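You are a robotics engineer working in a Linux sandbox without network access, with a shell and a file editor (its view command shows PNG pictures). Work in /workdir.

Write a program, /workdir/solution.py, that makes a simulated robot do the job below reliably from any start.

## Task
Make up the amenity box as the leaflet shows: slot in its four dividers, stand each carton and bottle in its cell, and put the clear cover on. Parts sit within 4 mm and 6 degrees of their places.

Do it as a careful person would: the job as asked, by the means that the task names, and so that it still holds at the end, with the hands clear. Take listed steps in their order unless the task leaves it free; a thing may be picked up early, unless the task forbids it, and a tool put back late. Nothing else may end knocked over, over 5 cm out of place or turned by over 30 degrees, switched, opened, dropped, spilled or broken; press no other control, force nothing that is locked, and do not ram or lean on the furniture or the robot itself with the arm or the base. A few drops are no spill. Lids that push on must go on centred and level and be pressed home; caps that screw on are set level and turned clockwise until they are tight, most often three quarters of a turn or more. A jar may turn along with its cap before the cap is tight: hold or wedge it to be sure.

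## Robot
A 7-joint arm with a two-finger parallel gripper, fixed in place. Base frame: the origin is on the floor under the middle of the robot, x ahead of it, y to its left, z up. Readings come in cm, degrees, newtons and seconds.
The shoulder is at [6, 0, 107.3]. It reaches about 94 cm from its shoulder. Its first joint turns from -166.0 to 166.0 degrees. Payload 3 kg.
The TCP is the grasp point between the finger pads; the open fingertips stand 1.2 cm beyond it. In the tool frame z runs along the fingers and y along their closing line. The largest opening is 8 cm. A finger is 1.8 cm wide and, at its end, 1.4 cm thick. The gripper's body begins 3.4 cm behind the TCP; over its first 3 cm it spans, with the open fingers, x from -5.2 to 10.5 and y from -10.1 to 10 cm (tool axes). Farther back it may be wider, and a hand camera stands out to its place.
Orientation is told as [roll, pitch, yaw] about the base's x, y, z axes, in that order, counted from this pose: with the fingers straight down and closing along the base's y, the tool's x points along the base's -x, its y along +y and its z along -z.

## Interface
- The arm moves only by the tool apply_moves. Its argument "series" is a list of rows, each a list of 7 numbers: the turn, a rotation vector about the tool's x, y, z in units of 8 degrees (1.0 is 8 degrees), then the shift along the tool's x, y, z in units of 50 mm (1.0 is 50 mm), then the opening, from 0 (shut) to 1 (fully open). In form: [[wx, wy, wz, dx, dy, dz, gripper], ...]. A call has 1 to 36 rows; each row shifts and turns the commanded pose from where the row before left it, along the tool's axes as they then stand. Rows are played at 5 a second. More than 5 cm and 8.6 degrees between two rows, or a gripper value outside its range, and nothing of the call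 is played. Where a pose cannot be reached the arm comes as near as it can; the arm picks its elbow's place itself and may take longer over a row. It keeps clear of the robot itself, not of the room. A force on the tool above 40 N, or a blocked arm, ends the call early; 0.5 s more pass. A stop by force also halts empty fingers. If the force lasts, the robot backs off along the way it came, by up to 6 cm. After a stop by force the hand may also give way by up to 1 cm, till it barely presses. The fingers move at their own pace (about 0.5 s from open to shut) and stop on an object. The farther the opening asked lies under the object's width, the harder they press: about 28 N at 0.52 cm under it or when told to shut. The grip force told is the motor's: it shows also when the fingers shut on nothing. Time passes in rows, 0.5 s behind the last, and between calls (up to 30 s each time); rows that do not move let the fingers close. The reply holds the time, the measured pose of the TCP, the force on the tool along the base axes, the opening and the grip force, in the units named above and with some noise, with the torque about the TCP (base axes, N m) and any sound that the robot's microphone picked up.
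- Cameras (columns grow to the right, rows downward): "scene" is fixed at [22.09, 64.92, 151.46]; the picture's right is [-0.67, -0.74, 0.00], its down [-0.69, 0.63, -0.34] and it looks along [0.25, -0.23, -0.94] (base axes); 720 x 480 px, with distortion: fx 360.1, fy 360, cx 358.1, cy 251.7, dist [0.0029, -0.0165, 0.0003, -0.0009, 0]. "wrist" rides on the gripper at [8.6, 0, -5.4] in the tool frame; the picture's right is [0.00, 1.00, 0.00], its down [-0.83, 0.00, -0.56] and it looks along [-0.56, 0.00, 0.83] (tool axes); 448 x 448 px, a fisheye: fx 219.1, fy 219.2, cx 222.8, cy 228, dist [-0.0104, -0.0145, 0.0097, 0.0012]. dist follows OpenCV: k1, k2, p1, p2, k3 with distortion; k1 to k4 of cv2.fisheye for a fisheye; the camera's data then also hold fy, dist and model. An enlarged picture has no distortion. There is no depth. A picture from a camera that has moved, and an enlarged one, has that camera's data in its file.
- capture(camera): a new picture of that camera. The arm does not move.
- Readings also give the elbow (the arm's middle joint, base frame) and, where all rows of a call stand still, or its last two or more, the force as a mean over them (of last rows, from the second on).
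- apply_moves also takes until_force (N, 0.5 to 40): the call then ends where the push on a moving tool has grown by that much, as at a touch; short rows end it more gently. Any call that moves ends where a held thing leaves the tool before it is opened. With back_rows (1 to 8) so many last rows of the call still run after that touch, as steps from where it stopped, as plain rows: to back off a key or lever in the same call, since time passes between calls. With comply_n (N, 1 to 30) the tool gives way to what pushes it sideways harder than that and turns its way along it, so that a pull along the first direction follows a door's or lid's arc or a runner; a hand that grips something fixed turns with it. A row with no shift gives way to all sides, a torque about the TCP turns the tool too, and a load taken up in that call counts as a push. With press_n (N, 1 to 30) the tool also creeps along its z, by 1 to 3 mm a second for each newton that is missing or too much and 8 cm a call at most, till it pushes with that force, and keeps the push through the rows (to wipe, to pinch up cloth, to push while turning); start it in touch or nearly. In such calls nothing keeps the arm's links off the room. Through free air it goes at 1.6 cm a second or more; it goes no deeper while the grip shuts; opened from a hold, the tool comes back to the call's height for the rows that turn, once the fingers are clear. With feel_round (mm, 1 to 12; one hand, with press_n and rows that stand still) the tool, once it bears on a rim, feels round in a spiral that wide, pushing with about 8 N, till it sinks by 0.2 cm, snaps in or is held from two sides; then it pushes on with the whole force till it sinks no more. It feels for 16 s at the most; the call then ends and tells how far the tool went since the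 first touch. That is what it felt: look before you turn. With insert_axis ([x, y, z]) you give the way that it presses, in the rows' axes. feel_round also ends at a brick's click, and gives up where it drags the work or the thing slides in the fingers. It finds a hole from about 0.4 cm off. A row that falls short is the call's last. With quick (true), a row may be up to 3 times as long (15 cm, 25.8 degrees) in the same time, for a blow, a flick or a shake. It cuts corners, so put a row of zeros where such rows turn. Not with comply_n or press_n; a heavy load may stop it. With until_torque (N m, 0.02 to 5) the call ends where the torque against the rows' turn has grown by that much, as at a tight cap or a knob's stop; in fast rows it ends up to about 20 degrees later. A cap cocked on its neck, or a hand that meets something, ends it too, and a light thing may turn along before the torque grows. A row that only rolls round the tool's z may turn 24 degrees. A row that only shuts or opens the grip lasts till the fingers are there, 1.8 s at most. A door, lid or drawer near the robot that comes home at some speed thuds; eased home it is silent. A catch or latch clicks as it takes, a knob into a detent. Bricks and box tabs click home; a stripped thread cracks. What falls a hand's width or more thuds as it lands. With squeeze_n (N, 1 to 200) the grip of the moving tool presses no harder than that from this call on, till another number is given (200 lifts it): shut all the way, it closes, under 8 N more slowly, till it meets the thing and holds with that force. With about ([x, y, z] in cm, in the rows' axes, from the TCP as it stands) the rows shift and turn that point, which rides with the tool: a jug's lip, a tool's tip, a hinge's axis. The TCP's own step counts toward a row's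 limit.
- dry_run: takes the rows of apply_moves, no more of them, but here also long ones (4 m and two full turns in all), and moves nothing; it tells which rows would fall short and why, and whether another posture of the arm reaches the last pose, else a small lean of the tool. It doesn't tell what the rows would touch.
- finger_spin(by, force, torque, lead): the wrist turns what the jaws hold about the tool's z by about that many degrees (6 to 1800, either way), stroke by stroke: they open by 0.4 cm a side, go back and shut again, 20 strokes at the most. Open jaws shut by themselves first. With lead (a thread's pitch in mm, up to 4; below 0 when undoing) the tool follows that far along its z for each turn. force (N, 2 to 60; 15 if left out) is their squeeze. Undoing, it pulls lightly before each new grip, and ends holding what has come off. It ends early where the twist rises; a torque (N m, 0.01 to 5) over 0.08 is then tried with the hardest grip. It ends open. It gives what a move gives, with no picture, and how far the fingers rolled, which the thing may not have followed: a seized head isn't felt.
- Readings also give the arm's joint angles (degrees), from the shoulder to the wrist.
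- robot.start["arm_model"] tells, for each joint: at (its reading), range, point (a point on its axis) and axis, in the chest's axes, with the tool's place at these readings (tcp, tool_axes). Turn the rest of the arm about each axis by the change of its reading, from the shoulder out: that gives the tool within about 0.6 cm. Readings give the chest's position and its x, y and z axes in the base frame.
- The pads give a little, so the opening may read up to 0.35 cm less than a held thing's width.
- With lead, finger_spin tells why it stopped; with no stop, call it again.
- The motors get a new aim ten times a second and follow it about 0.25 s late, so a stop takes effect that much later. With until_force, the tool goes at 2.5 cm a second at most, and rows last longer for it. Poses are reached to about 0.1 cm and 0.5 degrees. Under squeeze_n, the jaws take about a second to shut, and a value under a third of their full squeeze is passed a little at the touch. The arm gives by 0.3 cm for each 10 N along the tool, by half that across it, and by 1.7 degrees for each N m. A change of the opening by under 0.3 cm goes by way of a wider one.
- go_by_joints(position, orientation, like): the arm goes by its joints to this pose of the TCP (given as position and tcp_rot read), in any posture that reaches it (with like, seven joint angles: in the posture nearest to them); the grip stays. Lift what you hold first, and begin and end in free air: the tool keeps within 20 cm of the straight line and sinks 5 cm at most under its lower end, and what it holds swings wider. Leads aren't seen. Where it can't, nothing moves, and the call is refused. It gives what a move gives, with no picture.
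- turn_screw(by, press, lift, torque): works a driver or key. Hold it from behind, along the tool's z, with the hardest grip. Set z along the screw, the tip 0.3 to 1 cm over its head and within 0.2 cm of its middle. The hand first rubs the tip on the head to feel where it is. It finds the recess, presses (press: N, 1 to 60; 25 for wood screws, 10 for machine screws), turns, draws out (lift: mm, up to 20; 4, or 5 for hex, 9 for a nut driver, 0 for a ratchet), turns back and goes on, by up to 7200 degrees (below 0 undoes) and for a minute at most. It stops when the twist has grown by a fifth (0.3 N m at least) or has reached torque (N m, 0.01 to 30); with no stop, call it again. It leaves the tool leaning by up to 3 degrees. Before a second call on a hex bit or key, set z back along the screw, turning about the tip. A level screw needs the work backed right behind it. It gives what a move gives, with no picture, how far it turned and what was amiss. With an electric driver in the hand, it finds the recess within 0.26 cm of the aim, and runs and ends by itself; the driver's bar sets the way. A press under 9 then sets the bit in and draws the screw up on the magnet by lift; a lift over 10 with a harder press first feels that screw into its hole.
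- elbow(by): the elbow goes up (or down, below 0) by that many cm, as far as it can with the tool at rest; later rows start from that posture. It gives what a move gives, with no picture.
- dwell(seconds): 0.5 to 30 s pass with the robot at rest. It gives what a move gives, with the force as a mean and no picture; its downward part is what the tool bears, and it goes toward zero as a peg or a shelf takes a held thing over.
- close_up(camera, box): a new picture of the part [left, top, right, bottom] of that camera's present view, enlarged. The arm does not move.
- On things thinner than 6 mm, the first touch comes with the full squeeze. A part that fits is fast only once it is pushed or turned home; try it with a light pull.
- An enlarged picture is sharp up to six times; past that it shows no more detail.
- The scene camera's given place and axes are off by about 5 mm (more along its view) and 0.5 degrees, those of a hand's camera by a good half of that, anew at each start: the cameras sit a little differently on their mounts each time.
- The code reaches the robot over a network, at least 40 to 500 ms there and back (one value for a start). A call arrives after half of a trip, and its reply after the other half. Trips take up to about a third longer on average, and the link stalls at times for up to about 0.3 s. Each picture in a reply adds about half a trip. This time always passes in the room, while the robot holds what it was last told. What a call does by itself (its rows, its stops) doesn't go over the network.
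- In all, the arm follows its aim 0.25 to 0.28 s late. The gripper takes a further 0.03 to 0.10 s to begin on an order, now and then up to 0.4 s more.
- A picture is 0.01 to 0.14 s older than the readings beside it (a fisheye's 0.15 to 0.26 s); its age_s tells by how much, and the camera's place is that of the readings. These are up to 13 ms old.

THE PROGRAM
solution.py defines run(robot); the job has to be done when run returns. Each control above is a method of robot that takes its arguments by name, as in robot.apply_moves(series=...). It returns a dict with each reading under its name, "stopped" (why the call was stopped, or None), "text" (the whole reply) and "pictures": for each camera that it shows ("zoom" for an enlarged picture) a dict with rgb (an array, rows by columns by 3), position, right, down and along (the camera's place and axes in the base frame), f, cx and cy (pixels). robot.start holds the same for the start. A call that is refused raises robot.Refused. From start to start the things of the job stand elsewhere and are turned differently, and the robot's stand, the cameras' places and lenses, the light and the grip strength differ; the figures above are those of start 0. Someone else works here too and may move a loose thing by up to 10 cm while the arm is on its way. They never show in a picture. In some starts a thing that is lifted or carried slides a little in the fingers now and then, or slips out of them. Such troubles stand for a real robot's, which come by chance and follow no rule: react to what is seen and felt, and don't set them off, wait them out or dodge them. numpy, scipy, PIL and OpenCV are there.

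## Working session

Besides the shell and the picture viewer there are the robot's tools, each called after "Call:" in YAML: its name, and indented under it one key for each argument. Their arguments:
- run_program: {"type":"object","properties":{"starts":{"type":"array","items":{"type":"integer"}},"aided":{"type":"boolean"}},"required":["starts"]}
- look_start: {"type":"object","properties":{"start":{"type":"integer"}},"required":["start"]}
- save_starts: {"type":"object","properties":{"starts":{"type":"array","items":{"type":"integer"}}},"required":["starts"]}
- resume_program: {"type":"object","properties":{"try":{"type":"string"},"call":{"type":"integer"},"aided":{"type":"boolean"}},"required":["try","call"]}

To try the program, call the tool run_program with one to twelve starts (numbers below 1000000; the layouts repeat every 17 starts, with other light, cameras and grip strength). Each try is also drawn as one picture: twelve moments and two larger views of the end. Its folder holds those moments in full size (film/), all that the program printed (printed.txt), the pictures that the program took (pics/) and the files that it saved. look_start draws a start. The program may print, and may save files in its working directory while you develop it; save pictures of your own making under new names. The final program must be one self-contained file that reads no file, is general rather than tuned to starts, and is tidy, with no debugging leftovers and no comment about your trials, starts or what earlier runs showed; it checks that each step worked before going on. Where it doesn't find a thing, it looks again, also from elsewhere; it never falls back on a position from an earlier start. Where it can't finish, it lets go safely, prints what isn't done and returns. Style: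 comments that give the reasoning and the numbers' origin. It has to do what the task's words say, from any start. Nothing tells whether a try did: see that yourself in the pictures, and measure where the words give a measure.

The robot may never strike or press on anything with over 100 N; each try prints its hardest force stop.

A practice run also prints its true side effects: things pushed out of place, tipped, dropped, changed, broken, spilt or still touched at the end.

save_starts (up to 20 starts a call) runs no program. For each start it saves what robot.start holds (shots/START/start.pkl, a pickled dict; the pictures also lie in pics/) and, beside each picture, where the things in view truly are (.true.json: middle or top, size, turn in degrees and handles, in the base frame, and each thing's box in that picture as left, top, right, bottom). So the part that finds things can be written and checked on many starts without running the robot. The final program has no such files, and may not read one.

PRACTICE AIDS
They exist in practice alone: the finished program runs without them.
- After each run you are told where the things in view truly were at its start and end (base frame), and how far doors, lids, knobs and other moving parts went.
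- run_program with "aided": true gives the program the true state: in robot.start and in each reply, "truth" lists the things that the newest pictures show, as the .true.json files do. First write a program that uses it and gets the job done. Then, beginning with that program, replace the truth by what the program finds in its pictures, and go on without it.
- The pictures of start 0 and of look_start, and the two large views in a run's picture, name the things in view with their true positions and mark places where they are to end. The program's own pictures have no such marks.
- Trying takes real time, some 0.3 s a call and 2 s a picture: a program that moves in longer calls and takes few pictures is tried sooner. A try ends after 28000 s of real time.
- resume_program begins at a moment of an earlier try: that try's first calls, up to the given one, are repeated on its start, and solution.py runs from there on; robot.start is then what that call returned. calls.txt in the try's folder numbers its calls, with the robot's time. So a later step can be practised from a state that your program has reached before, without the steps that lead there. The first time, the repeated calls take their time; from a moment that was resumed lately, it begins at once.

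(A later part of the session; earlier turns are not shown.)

```bash
cd /workdir; cat src/70_hand.py
```

```text
# ----------------------------------------------------------------------------------------------
# Handling one part: taking it, carrying it, lowering it into its place.
# ----------------------------------------------------------------------------------------------

# Cartons keep their shape up to 18 N and stay dented after 30; the bottles get the same care.
SOFT, SOFT_GRIP, FIRM_GRIP = (*CARTONS, BOTTLE), 12, 28
TOUCH = 4  # N: just over the noise of the force reading, and enough for a slot's lead-in to steer a part
PRESS_HOME = 12  # N


def faces_held(shape, held, opening):
    """The axis of a block that lies along the jaws' closing line, as far as their opening tells; None if it is askew."""
    sizes = np.ptp(shape.blocks[0], axis=0)
    along = np.abs(held[1, :3]) * (sizes - 0.35 < opening) * (opening < sizes + 0.05)
    return int(along.argmax()) if along.max() > 0.3 else None


class Handler(Planner):
    grasp = None  # the last one taken
    jammed = False  # the load would not go in, so it may not sit in the hand as it seems to

    def sight(self, thing, slide=0.7):
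        """Looks closely from where the hand is, and notes the thing's pose; or that it is no longer about where it was."""
        if thing.holder:
            self.sight(thing.holder)
        view, screens = self.eye.close(apply(thing.pose, thing.shape.corners)), self.screens(thing)
        swivel = thing.swivel(thing.pose, slide)
        spans = (slide, 0.15, 0, 6, 0, swivel / 2) if thing.holder else (slide, slide, 0, 0, 0, swivel)  # it can lean in a clip
        T, share = refit([view], thing.shape, thing.pose, np.divide(spans, 3), spans, screens, footing(thing.pose))
        note(f"sight {thing.name[:7]} {share:.2f} {thing.looks([view], T, screens):.2f}", untwist(inverse(thing.pose) @ T) * [10, 10, 10, 57.3, 57.3, 57.3])  #D
        # The colours count for less here: seen this steeply, a part's side mirrors its surroundings.
        if share < 0.5 or thing.looks([view], T, screens) < 0.12:
            thing.lost = True
            raise Trouble(f"the {thing.name} is no longer where it was")
        if thing.holder:  # the jaws will set it straight again
            T = T @ turn(X, -np.degrees(untwist(inverse(thing.pose) @ T)[3]))
        self.move(thing, T)

    def mishap(self, thing, hand, what):
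        """Notes that the hand's pose did not work out, and that the thing needs a new look."""
        self.spoilt, thing.lost = (*self.spoilt, hand), True
        return Trouble(what)

    def take_hold(self, thing, grasp, opening):
        """Brings the open jaws round the thing, after a last look from 4 cm over it, and shuts them."""
        arm, goal = self.arm, thing.pose @ grasp.tool
        over = max(0.3, apply(thing.pose, thing.shape.corners)[:, 2].max() - goal[2, 3])
        arm.grip = opening / FULL_OPENING
        self.go(withdrawn(goal, over + 4.2))
        self.sight(thing)
        goal = thing.pose @ grasp.tool
        arm.follow([withdrawn(goal, over + 2.2)] * 2)
        if arm.follow([withdrawn(goal, 0.4 * grasp.thin)], step=0.4, rest=1, until_force=6) and grasp.thin:
            arm.follow([withdrawn(goal, -0.25)], step=0.08, until_force=TOUCH - 1)
        note("reach", untwist(inverse(goal) @ arm.at)[:3] * 10, arm.force) if grasp.thin or gap(arm.at, goal)[0] > 0.2 else 0  #D
        if gap(arm.at, goal)[0] > 0.4:
            arm.follow([withdrawn(goal, over + 2.2)], 0.8)
            raise self.mishap(thing, goal, f"the hand touched something on its way to the {thing.name}")
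        arm.set_opening(0, squeeze_n=SOFT_GRIP if thing.shape in SOFT else FIRM_GRIP)
        arm.play(arm.still(2))
        note(f"closed {arm.opening} of {grasp.span:.2f}")  #D
        squared = grasp.span > grasp.width and faces_held(thing.shape, inverse(grasp.tool), arm.opening) is not None
        if not (squared or max(0.15, grasp.span - 0.6) < arm.opening < grasp.span + 0.25):  # the pads give by up to 0.35
            arm.set_opening(opening)
            arm.follow([withdrawn(goal, over + 2.2)], 0.8)
            raise self.mishap(thing, goal, f"the jaws did not shut on the {thing.name}")
        self.grasp, self.jammed = grasp, False

    def pick(self, part, grasp, opening):
        arm = self.arm
        self.take_hold(part, grasp, opening)
        # The pads centre the part between them and square it up; the rest of the landing's error stays.
        held = twist(untwist(inverse(arm.at) @ part.pose @ grasp.tool) * [1, 0, 1, 0, 1, 0]) @ inverse(grasp.tool)
        self.load, part.holder, part.packed = (part, held), None, False
        arm.follow([withdrawn(arm.at, 1.2)], 0.4, exact=False)  # slowly out of a clip or slot, which may pull it aside
        self.check_load()
        arm.follow([raised(arm.at, max(0, self.travel_height(arm.at) - arm.at[2, 3]))], 3.0)
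        self.check_load()

    def check_load(self):
        """Makes sure that the part is still held. True if it has just turned square between the pads."""
        arm, (part, held), grasp = self.arm, self.load, self.grasp
        if arm.opening < max(0.15, grasp.width - 0.5) or "left the tool" in (arm.reply["stopped"] or ""):
            part.pose, part.lost, self.load = arm.at @ held, True, None
            note("SLIP", part.name, part.pose[:3, 3] - self.ground * Z, arm.reply["clock"])  #D
            arm.set_opening(grasp.span + LET_GO)
            raise Trouble(f"the {part.name} slipped out of the fingers")
        if grasp.span == grasp.width or (axis := faces_held(part.shape, held, arm.opening)) is None:
            return False
        normal = held[:3, axis] * np.sign(held[1, axis])
        held = turn(unit(np.cross(normal, Y)), angle(normal, Y)) @ held
        self.load = part, shift(y=-apply(held, part.shape.core)[1]) @ held
        self.grasp = grasp._replace(span=arm.opening, width=arm.opening)
        note("squared", axis, arm.opening)  #D
        return True

    def carry(self, path, step=3.0, **options):
        """As Arm.follow, and makes sure that the part is still held as it was."""
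        arrived = self.arm.follow(path, step, **options)
        if self.check_load():
            raise Trouble(f"the {self.load[0].name} turned in the jaws")
        return arrived

    def bring(self, goal):
        if not self.carry(self.route(goal), rest=2):
            raise Trouble(f"the move was stopped: {self.arm.reply['stopped']}")

    def measure_load(self):
        """Finds how the part sits in the hand now, since it may slide and pivot between the pads. Returns the pictures."""
        part, held = self.load
        corners = apply(held, part.shape.corners)
        crops = [corners]
        if part.shape.size[0] > 12 > 3 * np.ptp(corners[:, 1]):  # seen edge on, its ends need enlarging one by one
            crops = [np.r_[end, end + 3 * side * held[:3, 0] + 1.5 * Y, end - 1.5 * Y] for end, side in ((corners[:4], 1), (corners[4:], -1))]
        views = [self.eye.close(apply(self.arm.at, np.r_[crop, crop + 0.8 * Z])) for crop in crops]
        hand, screens = views[0].hand, self.screens(part)
        down = unit(hand[:3, 1] * hand[2, 1] - Z)  # in the plane of the pads
        pivot = pose(hand[:3, 3], np.c_[np.cross(hand[:3, 1], down), hand[:3, 1], down])
        # The pads fix a flat part's heading. The cover's could change, but it showed better on the dresser than it does here.
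        swivel, most = (0, 6) if part.shape is COVER else [0.7 * bool(part.period)] * 2
        colours = part.colours if len(crops) > 1 else ()  # or an edge behind it may pass for its narrow end

        def trial(move, spans, slack):
            T, share = fit(views, part.shape, pivot @ move @ inverse(pivot) @ hand @ held, spans, screens, pivot, colours, slack)
            return share + 0.1 * part.looks(views, T, screens), T

        score, T = trial(np.eye(4), (0.15, 0.1, 0.1, 0.7, 1.5, swivel), 0.5)
        # Its parallel edges give many near fits, so a slide is searched piecemeal, and has to fit clearly better.
        slid = max((trial(shift(z=z) @ turn(Y, pitch), (0.5, 0.05, 0.3, 0.5, 3, most), 3 if colours else 0.5)
                    for z in (-0.3, 0.15, 0.6, 1.05) for pitch in (-9, -4.5, 0, 4.5, 9)), key=lambda t: t[0])
        note(f"load {score:.2f} {slid[0]:.2f}", *[untwist(inverse(hand) @ P @ inverse(held)) * [10, 10, 10, 57.3, 57.3, 57.3] for P in (T, slid[1])[:1 + (slid[0] > score + 0.03)]])  #D
        if slid[0] > max(score + 0.05, 0.75):
            score, T = slid
        if score > 0.4:
            self.load = part, inverse(hand) @ T
        return views

    def measure(self, holder, views=()):
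        """Measures where the box or the rack stands, in the views and a new one. Returns them all."""
        views, cover = [*views, self.eye.close(apply(holder.pose, holder.shape.corners))], self.parts[-1]
        if holder is cover.holder or self.load and self.load[0] is cover:
            # Through the cover the box is too faint to be measured. The contents tell whether it has stayed put:
            # then about 0.7 of their edges show, and 1 cm off only 0.4.
            shares = [fit(views, p.shape, p.pose, (0.15, 0.1, 0, 1, 0, 0.3), self.screens(p))[1] for p in self.parts if p.shape in SOFT]
            T, share, least = holder.pose, np.mean(shares), 0.53
        else:
            T, share = refit(views, holder.shape, holder.pose, (0.12, 0.12, 0, 0, 0, 0.6), (0.8, 0.8, 0, 0, 0, 3), self.screens(holder))
            least = 0.45
        note(f"{holder.name} {share:.2f}", untwist(inverse(holder.pose) @ T)[[0, 1, 5]] * [10, 10, 57.3])  #D
        if share < least:
            holder.lost = True
            raise Trouble(f"the {holder.name} is no longer where it was")
        self.move(holder, T)
        return views

    def put_in(self, holder, place):
        """Lowers the held part into a place in the box or the rack, given in that one's frame, and lets go."""
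        arm, part = self.arm, self.load[0]

        def hand_at(height, aside=np.eye(4)):
            return raised(holder.pose @ place @ aside, height) @ inverse(self.load[1])

        # Heights over its seat: where the part meets the holder's walls, its tallest content, and anything at all.
        seat = apply(holder.pose @ place, part.shape.corners)[:, 2].min()
        tops = [apply(t.pose, t.shape.corners)[:, 2].max() - seat for t in (holder, *self.parts) if holder in (t, t.holder)]
        walls, over = tops[0], max(tops)
        entry = walls if holder is self.rack or part.shape in (PLAIN, GROOVED) else over if part.shape is COVER else SHEET_HEIGHT
        self.bring(hand_at(over + 2.5))
        self.measure(holder, self.measure_load())
        play = 0.2 if part.shape is COVER else 0.1  # how far off a part may be and still go in
        nudges = [shift(y=play), turn(Z, 5 * play), shift(x=play)]  # the turn moves the ends of a long part as far
        for aside in (np.eye(4), np.eye(4), *[way for nudge in nudges for way in (nudge, inverse(nudge))]):
            self.carry([hand_at(over + 1.0)] * 2)
            self.carry([hand_at(entry + 0.8)], 0.4, rest=1, until_force=TOUCH)
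            self.measure(holder, self.measure_load())
            slide = self.slide_for(self.obstacles(), hand_at(0), self.grasp.span, MAX_SLIDE + 0.3 if holder is self.box else 0.5)
            if slide == np.inf:
                break
            self.carry([hand_at(entry + 0.5, aside)], 0.2)
            inside = max(slide, walls - 0.7)
            for _ in range(2):  # the slot's lead-in may push hard enough for one stop
                if self.carry([hand_at(inside, aside)], 0.1, until_force=TOUCH):
                    break
                note("stop", arm.force, arm.reply["torque"])  #D
            self.measure_load()
            miss = apply(arm.at @ self.load[1], part.shape.corners) - apply(raised(holder.pose @ place, inside), part.shape.corners)
            note(f"slide {slide:.2f} high {miss[:, 2].min():.2f} {miss[:, 2].max():.2f}", arm.force)  #D
            if miss[:, 2].max() > 0.4:
                continue
            if slide < inside:
                self.carry([hand_at(slide or -0.15, aside)], 0.2, until_force=TOUCH)
                note("end", (inverse(holder.pose @ place) @ arm.at @ self.load[1])[:3, 3] * 10, arm.force)  #D
            if part.shape is COVER:
                self.carry([raised(arm.at, -0.6)], 0.1, until_force=PRESS_HOME - TOUCH)
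                note("pressed", (inverse(holder.pose @ place) @ arm.at @ self.load[1])[:3, 3] * 10, arm.force)  #D
            part.holder = holder
            return self.let_go(holder.pose @ place)
        self.spoilt, self.jammed = (*self.spoilt, hand_at(0)), True
        raise Trouble(f"the {part.name} does not go into the {holder.name} as it is held")

    def set_down(self, T):
        """Lowers the held part till it touches the dresser at T, and lets go."""
        self.bring(raised(T, 2.5) @ inverse(self.load[1]))
        self.measure_load()
        goal = T @ inverse(self.load[1])
        if self.carry([raised(goal, 1.0)], 0.4, rest=1, until_force=TOUCH):
            self.carry([raised(goal, -0.4)], 0.1, until_force=TOUCH)
        note("set down", (self.arm.at - goal)[:3, 3] * 10, self.arm.force)  #D
        self.let_go(T)

    def let_go(self, T):
        """Opens just enough, and draws the fingers up off the part, which is expected to settle at T."""
        arm, part = self.arm, self.load[0]
        arm.set_opening(max(arm.opening, self.grasp.width) + LET_GO)
        part.pose, self.load = T, None
        arm.follow([withdrawn(arm.at, 2.5 + max(0, apply(T, part.shape.corners)[:, 2].max() - arm.at[2, 3]))], 0.8)

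    def look_in(self, part):
        """Looks into the box from two sides, so that heights show, and notes whether the part sits in its place."""
        radius, bearing = self.arm.polar(self.box.pose[:3, 3])
        views, whole = [], []
        for spin in sorted((-50, 50), key=lambda spin: abs(spin - self.arm.spin(self.arm.at))):
            self.go(self.clear_of_things(tool_pose(self.arm.around(radius - 3, bearing, self.ground + 15), bearing + spin)))
            whole = self.measure(self.box, whole)
            views.append(self.eye.close(apply(part.pose, part.shape.corners)))
        screens, pitch, swivel = self.screens(part), np.clip(60 / part.shape.size[0], 3, 6), 2 * bool(part.period)
        T, share = refit(views, part.shape, part.pose, (0.2, 0.2, 0.05, 2.5, 0.5, swivel), (0.3, 0.3, 0.7, 3, pitch, swivel), screens)
        miss = np.abs(apply(T, part.shape.corners) - apply(part.pose, part.shape.corners)).max(0)
        note(f"look_in {share:.2f} {part.looks(views, T, screens):.2f}", untwist(inverse(part.pose) @ T) * [10, 10, 10, 57.3, 57.3, 57.3], miss * 10)  #D
        part.packed = share > 0.55 and miss[2] < 0.3
        if not part.packed:
            part.holder, part.lost = None, True
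            raise Trouble(f"the {part.name} does not sit in its place")

    def drag_box(self, goal, tool, opening):
        """Slides the box over the dresser by a wall."""
        arm = self.arm
        self.take_hold(self.box, Grasp(tool, WALL, WALL, False, 0), opening)
        held = inverse(arm.at) @ self.box.pose
        arm.follow([goal @ inverse(held)], step=0.3, rest=1, until_force=12)
        T = arm.at @ held
        self.move(self.box, footing(raised(T, self.ground - T[2, 3])))
        arm.set_opening(WALL + LET_GO)
        arm.follow([raised(arm.at, 4.5)], 0.8, rest=2)
        self.sight(self.box)
```

```bash
cd /workdir; cat src/50_bench.py
```

```text
# ----------------------------------------------------------------------------------------------
# What is known of the dresser and the things on it, how it is found out, and the way between them.
# ----------------------------------------------------------------------------------------------

DRESSER_HEIGHT = 80.0  # a first guess for the search; calibrate() measures it
# From here the whole depth of the dresser shows above the fingers, which pass over the 29 cm leaflet.
SURVEY_RADIUS, SURVEY_HEIGHT = 62.0, 36.0
CARRY_HEIGHT = 8.0  # 1 cm over the tallest part but the cover's knob, wherever it may have been moved to


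def raised(T, by):
    return shift(z=by) @ T


def footing(T):
    """The level frame at T's origin, in which a thing on the ground slides and turns."""
    along = T[:3, 0] if abs(T[2, 0]) < 0.7 else T[:3, 1]
    return pose(T[:3, 3]) @ turn(Z, heading(along))


class Eye:
    """The wrist camera."""

    def __init__(self, robot, arm):
        self.robot, self.arm, self.mount = robot, arm, Mount()
        self.lens = View(robot.start["pictures"]["wrist"], self.mount)
        self.seat = inverse(arm.at) @ self.lens.told

    def view(self, picture):
        view = View(picture, self.mount, opening=self.arm.opening)
        view.hand = view.told @ inverse(self.seat)
        self.arm.correct(view.hand)
        return view

    def wide(self):
        return self.view(self.robot.capture(camera="wrist")["pictures"]["wrist"])

    def close(self, points):
        """An enlarged picture round the points, as far as they lie inside the lens's disc."""
        pixels = self.lens.pixels(apply(inverse(self.arm.at @ self.seat @ self.mount.fix), points))
        low, high = np.clip([pixels.min(0) - 10, pixels.max(0) + 10], 30, self.lens.size - 30)
        grow = np.maximum(0, 50 - (high - low)) / 2
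        box = [float(v) for v in (*(low - grow), *(high + grow))]
        return self.view(self.robot.close_up(camera="wrist", box=box)["pictures"]["zoom"])


class Bench:
    def __init__(self, robot):
        self.robot, self.arm = robot, Arm(robot)
        self.eye = Eye(robot, self.arm)
        self.leaflet, self.box, self.rack = fixtures()
        self.parts = parts()
        self.ground = DRESSER_HEIGHT
        self.top = None  # the dresser's top: its middle with y toward the wall, and its half length and depth
        self.load = None  # the part in the hand, and its pose in the tool's frame

    # What stands where.

    def standing(self, but=()):
        skip = [*but, *(self.load or ())[:1]]
        return [t for t in (self.leaflet, self.box, self.rack, *self.parts)
                if not (t.lost or t in skip or t.holder and t.holder.lost)]

    def screens(self, *but):
        """What may hide a thing from the camera."""
        load = [(self.load[0].shape, self.arm.at @ self.load[1])] if self.load and self.load[0] not in but else []
        return [(t.shape, t.pose) for t in self.standing(but)] + load

    def solids(self, *but):
        return [(LEAFLET_BULK if t is self.leaflet else t.shape.hulls, t.pose) for t in self.standing(but)]

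    def obstacles(self, *but):
        """The things, the dresser and the wall."""
        solids = self.solids(*but)
        if self.top is None:
            return Obstacles(solids + [(block(400, 400, (-9, 0))[None], shift(z=self.ground))])
        T, (length, depth) = self.top
        return Obstacles(solids + [(np.array([block(2 * length + 2, 2 * depth + 2, (-80, 0)),
                                              block(400, (depth, depth + 20), (-80, 150))]), T)])

    def on_dresser(self, shape, T, margin):
        top, half = self.top
        return (np.abs(apply(inverse(top) @ T, shape.corners)[..., :2]) < np.subtract(half, margin)).all((-2, -1))

    def contents(self, thing, T):
        """The parts that stand in the thing, and their poses if it is at T."""
        return [(p, T @ inverse(thing.pose) @ p.pose) for p in self.parts if p.holder is thing]

    def move(self, thing, T):
        """Notes the thing's new pose; the parts that stand in it go along."""
        for part, moved in self.contents(thing, T):
            part.pose = moved
        thing.pose, thing.lost = T, False

    # The way.

    def bodies(self):
        """The blocks of the hand and of its load, each with its pose in the tool's frame."""
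        hand = hand_blocks(max(self.arm.opening, self.arm.grip * FULL_OPENING)), np.eye(4)
        return [hand, (self.load[0].shape.hulls, self.load[1])] if self.load else [hand]

    def travel_height(self, hand):
        """The least height of the TCP for moving across, with the hand turned as given."""
        corners = np.concatenate([apply(T, spread(*b.T)) for blocks, T in self.bodies() for b in blocks])
        return self.ground + CARRY_HEIGHT - (corners @ hand[2, :3]).min()

    def route(self, goal):
        """Up, across and down to the goal: as low as is clear, and drawn in toward the robot where the leaflet is near."""
        arm, obstacles, bodies = self.arm, self.obstacles(), self.bodies()
        lowest = max(map(self.travel_height, (arm.at, goal)))
        for rise, pull in sorted(itertools.product((0, 2.5, 6, 12, 22), (0, 4, 9, 16)), key=sum):
            ends = [raised(T, max(0, lowest + rise - T[2, 3])) for T in (arm.at, goal)]
            inner = [shift(*(-pull * unit((T[:3, 3] - arm.shoulder)[:2]))) @ T for T in ends]
            across = arm.swing(*inner)
            if pull:
                across = arm.swing(ends[0], inner[0]) + across + arm.swing(inner[1], ends[1])
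            way = np.reshape(across[:-1], (-1, 4, 4))  # its ends are given, however narrow
            if arm.reaches(way).all() and all((obstacles.gaps(blocks, way @ T) > 0.8).all() for blocks, T in bodies):
                # Each corner comes twice: the arm lags, and would cut it without that pause.
                return [ends[0], ends[0], *across, ends[1], goal]
        raise Trouble("there is no clear way for the hand")

    def clear_of_things(self, T):
        """A pose for a look, drawn in toward the robot as far as it takes to stay clear of the leaflet."""
        obstacles, inward = self.obstacles(), -unit((T[:3, 3] - self.arm.shoulder)[:2])
        options = [shift(*(pull * inward)) @ T for pull in range(0, 25, 3)]
        return next((P for P in options if self.arm.reaches(P) and obstacles.clearance(hand_blocks(FULL_OPENING), P, 2) > 1.2), options[-1])

    def go(self, goal):
        if not self.arm.follow(self.route(goal), rest=2):
            raise Trouble(f"the move was stopped: {self.arm.reply['stopped']}")

    # Finding things.

    def judge(self, thing, views, T, slide=1.2):
        """Fits the thing, sliding and swivelling on its ground from T. Returns how well edges and colours agree, and its pose."""
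        screens = self.screens(thing) + [(p.shape, moved) for p, moved in self.contents(thing, T)]
        T, share = fit(views, thing.shape, T, (slide, slide, 0, 0, 0, thing.swivel(T, slide)), screens, footing(T))
        return share * thing.looks(views, T, screens), T

    def find(self, thing, plan, views):
        """The best (agreement, pose) among the plan's candidates that stand clear of the other things."""
        obstacles = self.obstacles(thing)

        def ways(T):
            # Colours may not tell a thing's ends apart, and the cover has the wall's: only its knob's place is sure.
            middle = pose(apply(T, thing.shape.middle))
            turned = [middle @ turn(Z, yaw) @ inverse(middle) @ T for yaw in range(0, thing.period or 1, 5 if thing.shape is COVER else 180)]
            clear = [W for W in turned if (self.top is None or self.on_dresser(thing.shape, W, (-20, -5)))
                     and obstacles.clearance(thing.shape.hulls, W) > -0.8]
            return sorted(clear, key=lambda W: -thing.looks(views, W))[:12]

        guesses = filter(None, (ways(T) for _, T in itertools.islice(plan.candidates(thing), 200)))
        found = [self.judge(thing, views, T) for guess in itertools.islice(guesses, 4) for T in guess]
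        return max(found, key=lambda f: f[0], default=(0.0, None))

    def first_bearing(self):
        """Where the box or a long carton shows best in the first pictures."""
        views = [View(self.robot.start["pictures"]["scene"], Mount()), self.eye.wide()]
        plan = Plan(views, [*self.arm.shoulder[:2], self.ground], 90)
        marked = [self.box] + [p for p in self.parts if p.shape is DENTAL]
        found = [c for thing in marked for c in itertools.islice(plan.candidates(thing), 1)]
        return self.arm.polar((max(found, key=lambda c: c[0])[1] if found else self.arm.at)[:3, 3])[1]

    def overview(self, bearing):
        """A wide and an enlarged picture from high up."""
        self.go(tool_pose(self.arm.around(SURVEY_RADIUS, bearing, self.ground + SURVEY_HEIGHT), bearing))
        field = [self.arm.around(r, bearing + d, self.ground) for r in (54, 95) for d in (-17, 17)]
        return self.eye.wide(), self.eye.close(field)

    def find_box(self):
        """Looks where the first pictures point, then farther and farther round. Returns the pictures."""
        first = self.first_bearing()
        for bearing in first + np.array([0, 30, -30, 65, -65, 100, -100, 140, -140]):
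            if abs(bearing) < 150:
                wide, close = self.overview(bearing)
                self.eye.mount.balance([close])
                agreement, T = self.find(self.box, Plan([wide], self.arm.around(72, bearing, self.ground), 45), [close, wide])
                if agreement > 0.3:
                    self.move(self.box, T)
                    return
        raise Trouble("the box is nowhere to be seen")

    def outline_dresser(self, plan):
        """The smallest rectangle round the wood-coloured ground; the wall stands along its far side."""
        strips = plan.layer(("wood",), 0) > 0.55  # where things crowd, only narrow strips join its parts
        wood = ndimage.binary_opening(strips, iterations=3)
        labels, _ = ndimage.label(ndimage.binary_dilation(strips, iterations=12))
        patch = wood & (labels == np.argmax(np.bincount(labels[wood])))
        middle, sides, yaw = cv2.minAreaRect(plan.points[patch][:, :2].astype(np.float32))
        T = shift(*middle, self.ground) @ turn(Z, yaw + 90 * (sides[0] < sides[1]))
        if apply(inverse(T), self.arm.shoulder)[1] > 0:
            T = T @ turn(Z, 180)
        self.top = T, (max(sides) / 2, min(sides) / 2)

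    def calibrate(self):
        """Measures how the camera sits on the hand, and the box's pose with the dresser's height. Spinning the
        hand tells the camera's sideways error from the box's, and leaning it does the same for the height."""
        arm, T, views = self.arm, self.box.pose, []
        radius, bearing = arm.polar(T[:3, 3])
        for spin, back, height, pitch in ((-85, 4, 16, 0), (0, 8, 13, -25), (0, 3, 16, 0), (85, 4, 16, 0), (180, 6, 16, 20)):
            self.go(self.clear_of_things(tool_pose(arm.around(radius - back, bearing, self.ground + height), bearing + spin, pitch * Y)))
            views.append(self.eye.close(apply(T, BOX.corners)))
        # Only the ribs and the partition tell the box's front from its back.
        ways = [[fit([v], BOX, T @ turn(Z, yaw), (1.3, 1.3, 0.8, 0, 0, 3)) for v in views] for yaw in (0, 180)]
        fits = max(ways, key=lambda way: sum(share for _, share in way))
        if np.mean([share for _, share in fits]) < 0.5:
            raise Trouble("the box does not show clearly")
        T = fits[0][0]

        def misses(x):
            seen = [inverse(v.pose @ twist(x[4:])) @ T @ twist([*x[:3], 0, 0, x[3]]) for v in views]
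            return np.concatenate([(apply(S, BOX.corners) - apply(inverse(v.pose) @ F, BOX.corners)).ravel()
                                   for S, v, (F, _) in zip(seen, views, fits)] + [x[4:7] * 0.1, x[7:] * 10])

        x = least_squares(misses, np.zeros(10), loss="soft_l1", f_scale=0.1).x
        T, self.eye.mount.fix = T @ twist([*x[:3], 0, 0, x[3]]), self.eye.mount.fix @ twist(x[4:])
        for reach, blurs in ((0.4, (0.1, 0.05)), (0.2, (0.04, 0.02)), (0.2, (0.02,))):
            x, _ = adjust([Track(v, BOX, T, reach) for v in views],
                          lambda x: [inverse(v.pose @ twist(x[6:])) @ T @ twist(x[:6]) for v in views],
                          [1, 1, 1, 0, 0, 0.05, 0.5, 0.5, 0.5, 0.01, 0.01, 0.01], blurs)
            T, self.eye.mount.fix = T @ twist(x[:6]), self.eye.mount.fix @ twist(x[6:])
        self.box.pose, self.ground = T, T[2, 3]

    def survey(self):
        """Finds everything. The parts lie within 40 degrees of the box, and each shows from two or three of the stops."""
        self.find_box()
        bearing = self.arm.polar(self.box.pose[:3, 3])[1]
        wides, closes = zip(*[self.overview(bearing + d) for d in (36, 18, 0, -18, -36)])
        self.eye.mount.balance(closes)
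        plan = Plan(wides, self.box.pose[:3, 3], 55)
        self.outline_dresser(plan)
        if not (self.spot(self.leaflet, plan, closes) and self.spot(self.box, plan, closes)):
            raise Trouble("the leaflet or the box does not show")
        self.calibrate()
        plan = Plan(wides, self.box.pose[:3, 3], 55)  # again, with the camera's true place and the dresser's height
        self.outline_dresser(plan)
        for thing in (self.leaflet, self.rack, *self.parts[:3:-1]):
            self.spot(thing, plan, closes)

    def spot(self, thing, plan, views):
        """Notes where the thing is, if it shows well enough."""
        agreement, T = self.find(thing, plan, views)
        note(f"spot {thing.name[:7]} {agreement:.2f}", T is not None and (T[:3, 3], T[2, :3].round(2))) if thing.pose is not None or agreement < 0.35 else 0  #D
        if agreement < 0.29:  # a thing that is there scores 0.4 or more, unless it is half hidden
            return False
        if thing.place is None and thing.pose is not None:  # the box and the rack look much the same from either end
            T = min(T, T @ turn(Z, 180), key=lambda way: gap(way, thing.pose)[1])
        self.move(thing, T)
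        if thing.shape is FULL_RACK:  # from here on the dividers are things of their own
            thing.shape = RACK
            for divider, place in zip(self.parts, IN_RACK):
                divider.pose, divider.holder, divider.lost = T @ place, thing, False
        return True

    def evidence(self, part, views):
        top, (length, depth) = self.top
        known = [(t.shape, t.pose, () if t.shape in (LEAFLET, COVER) else t.colours) for t in self.standing([part])]
        return Evidence(views, [(Shape([block(2 * length, 2 * depth, (-5, 0))], pitch=50), top, ("wood",)), *known])

    def locate(self, part, views, centre, radius):
        """Notes where a part is that may lie in any way within radius of the centre, if it shows well enough."""
        shape, screens = part.shape, self.screens(part)

        def refined(T, sway):
            turns = np.degrees(sway / shape.lever) * [1, 1, bool(part.period)]
            T, share = fit(views, shape, T, (*[0.7 * sway] * 3, *turns), screens, T @ shift(*shape.core))
            return share * np.sqrt(part.looks(views, T, screens)), T

        def flat(T):
            up = max(np.r_[T[:3, :3].T, -T[:3, :3].T], key=lambda axis: axis[2])
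            T = shift(*apply(T, shape.core)[:2], self.ground) @ part.grounded(turn(unit(np.cross(up, Z)), angle(up, Z)) @ T)
            return fit(views, shape, T, (0.5, 0.5, 0, 0, 0, part.swivel(T, 0.5)), screens, footing(T @ shift(*shape.core)))[0]

        guesses = itertools.islice(self.evidence(part, views).candidates(part, centre, radius), 12)
        agreement, T = max((refined(T, 0.55) for _, T in guesses), key=lambda found: found[0])
        note(f"locate {part.name[:7]} {agreement:.2f}", T[:3, 3] - self.ground * Z, (T[2, :3] * 10).round())  #D
        if agreement < 0.25:  # a part that is there scores about 0.4 or more
            return False
        ways = [refined(way, 0.4)[1] for way in part.lookalikes(T)]
        if not part.period:  # of a round part's many closing lines, one should be level
            ways = [T @ turn(Z, heading(T[2])) for T in ways]
        # Most falls end flat on the dresser; with half the freedoms, such a pose may fit a little worse and still win.
        options = [(bonus * support(views, shape, T, screens), T) for way in ways for bonus, T in ((1, way), (1.15, flat(way)))]
        note("   sup", np.round([o[0] for o in options]))  #D
        pieces, T = max(options, key=lambda option: option[0])
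        if pieces < 15:  # even a short divider has over 30, and a chance likeness next to none
            return False
        part.holder = None  # and the fit may leave it up to 2 mm deep in what it lies on
        self.move(part, raised(T, np.clip(-self.obstacles(part).clearance(shape.hulls, T), 0, 0.2)))
        for place in part.alike(self.box.pose @ part.place):
            if np.abs(apply(place, shape.corners) - apply(T, shape.corners)).max() < 0.4:  # it fell right into its place
                part.pose, part.holder = place, self.box
        note("   ->", apply(part.pose, shape.middle) - self.ground * Z, part.pose[2, :3] * 10)  #D
        return True

    def look_for(self, thing, T, radius):
        """Looks for the thing within radius of T, from four sides and some 30 degrees off the vertical, and notes
        where it is. False if it does not show."""
        centre, corners = np.r_[apply(T, thing.shape.middle)[:2], self.ground], apply(T, thing.shape.corners)
        field = centre + circle(radius + thing.shape.size.max() / 3, 0)
        height = 22 if thing.lost else max(22, corners[:, 2].max() - self.ground + 9)
        bearing, views = self.arm.polar(centre)[1], []
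        for spin in sorted((-80, 0, 80, 170), reverse=bool(self.arm.spin(self.arm.at) > 45)):
            self.go(self.clear_of_things(tool_pose(centre - 7 * turn(Z, bearing + spin)[:3, 0] + height * Z, bearing + spin)))
            views.append(self.eye.close(field if thing.lost else np.r_[field, corners]))
        if thing in self.parts:
            return self.locate(thing, views, centre, radius + 6)
        return self.spot(thing, Plan(views, centre, radius + 6), views)

    def search(self, thing):
        """Looks for a thing that is not where it was: 12 cm round there, then over the whole dresser."""
        if thing.pose is not None and self.look_for(thing, thing.pose, 12):
            return
        centre = self.box.pose[:3, 3]
        wides, closes = zip(*[self.overview(self.arm.polar(centre)[1] + d) for d in (-45, -27, -9, 9, 27, 45)])
        if thing in self.parts:
            guesses = [T for score, T in self.evidence(thing, closes).candidates(thing, centre, 65) if score > 0.03]
            for _ in range(3):
                if guesses and self.look_for(thing, guesses[0], 8):
                    return
                guesses = [T for T in guesses if gap(T, guesses[0])[0] > 10]
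        elif self.spot(thing, Plan(wides, centre, 65), closes):
            return
        raise Trouble(f"the {thing.name} is nowhere to be seen")
```

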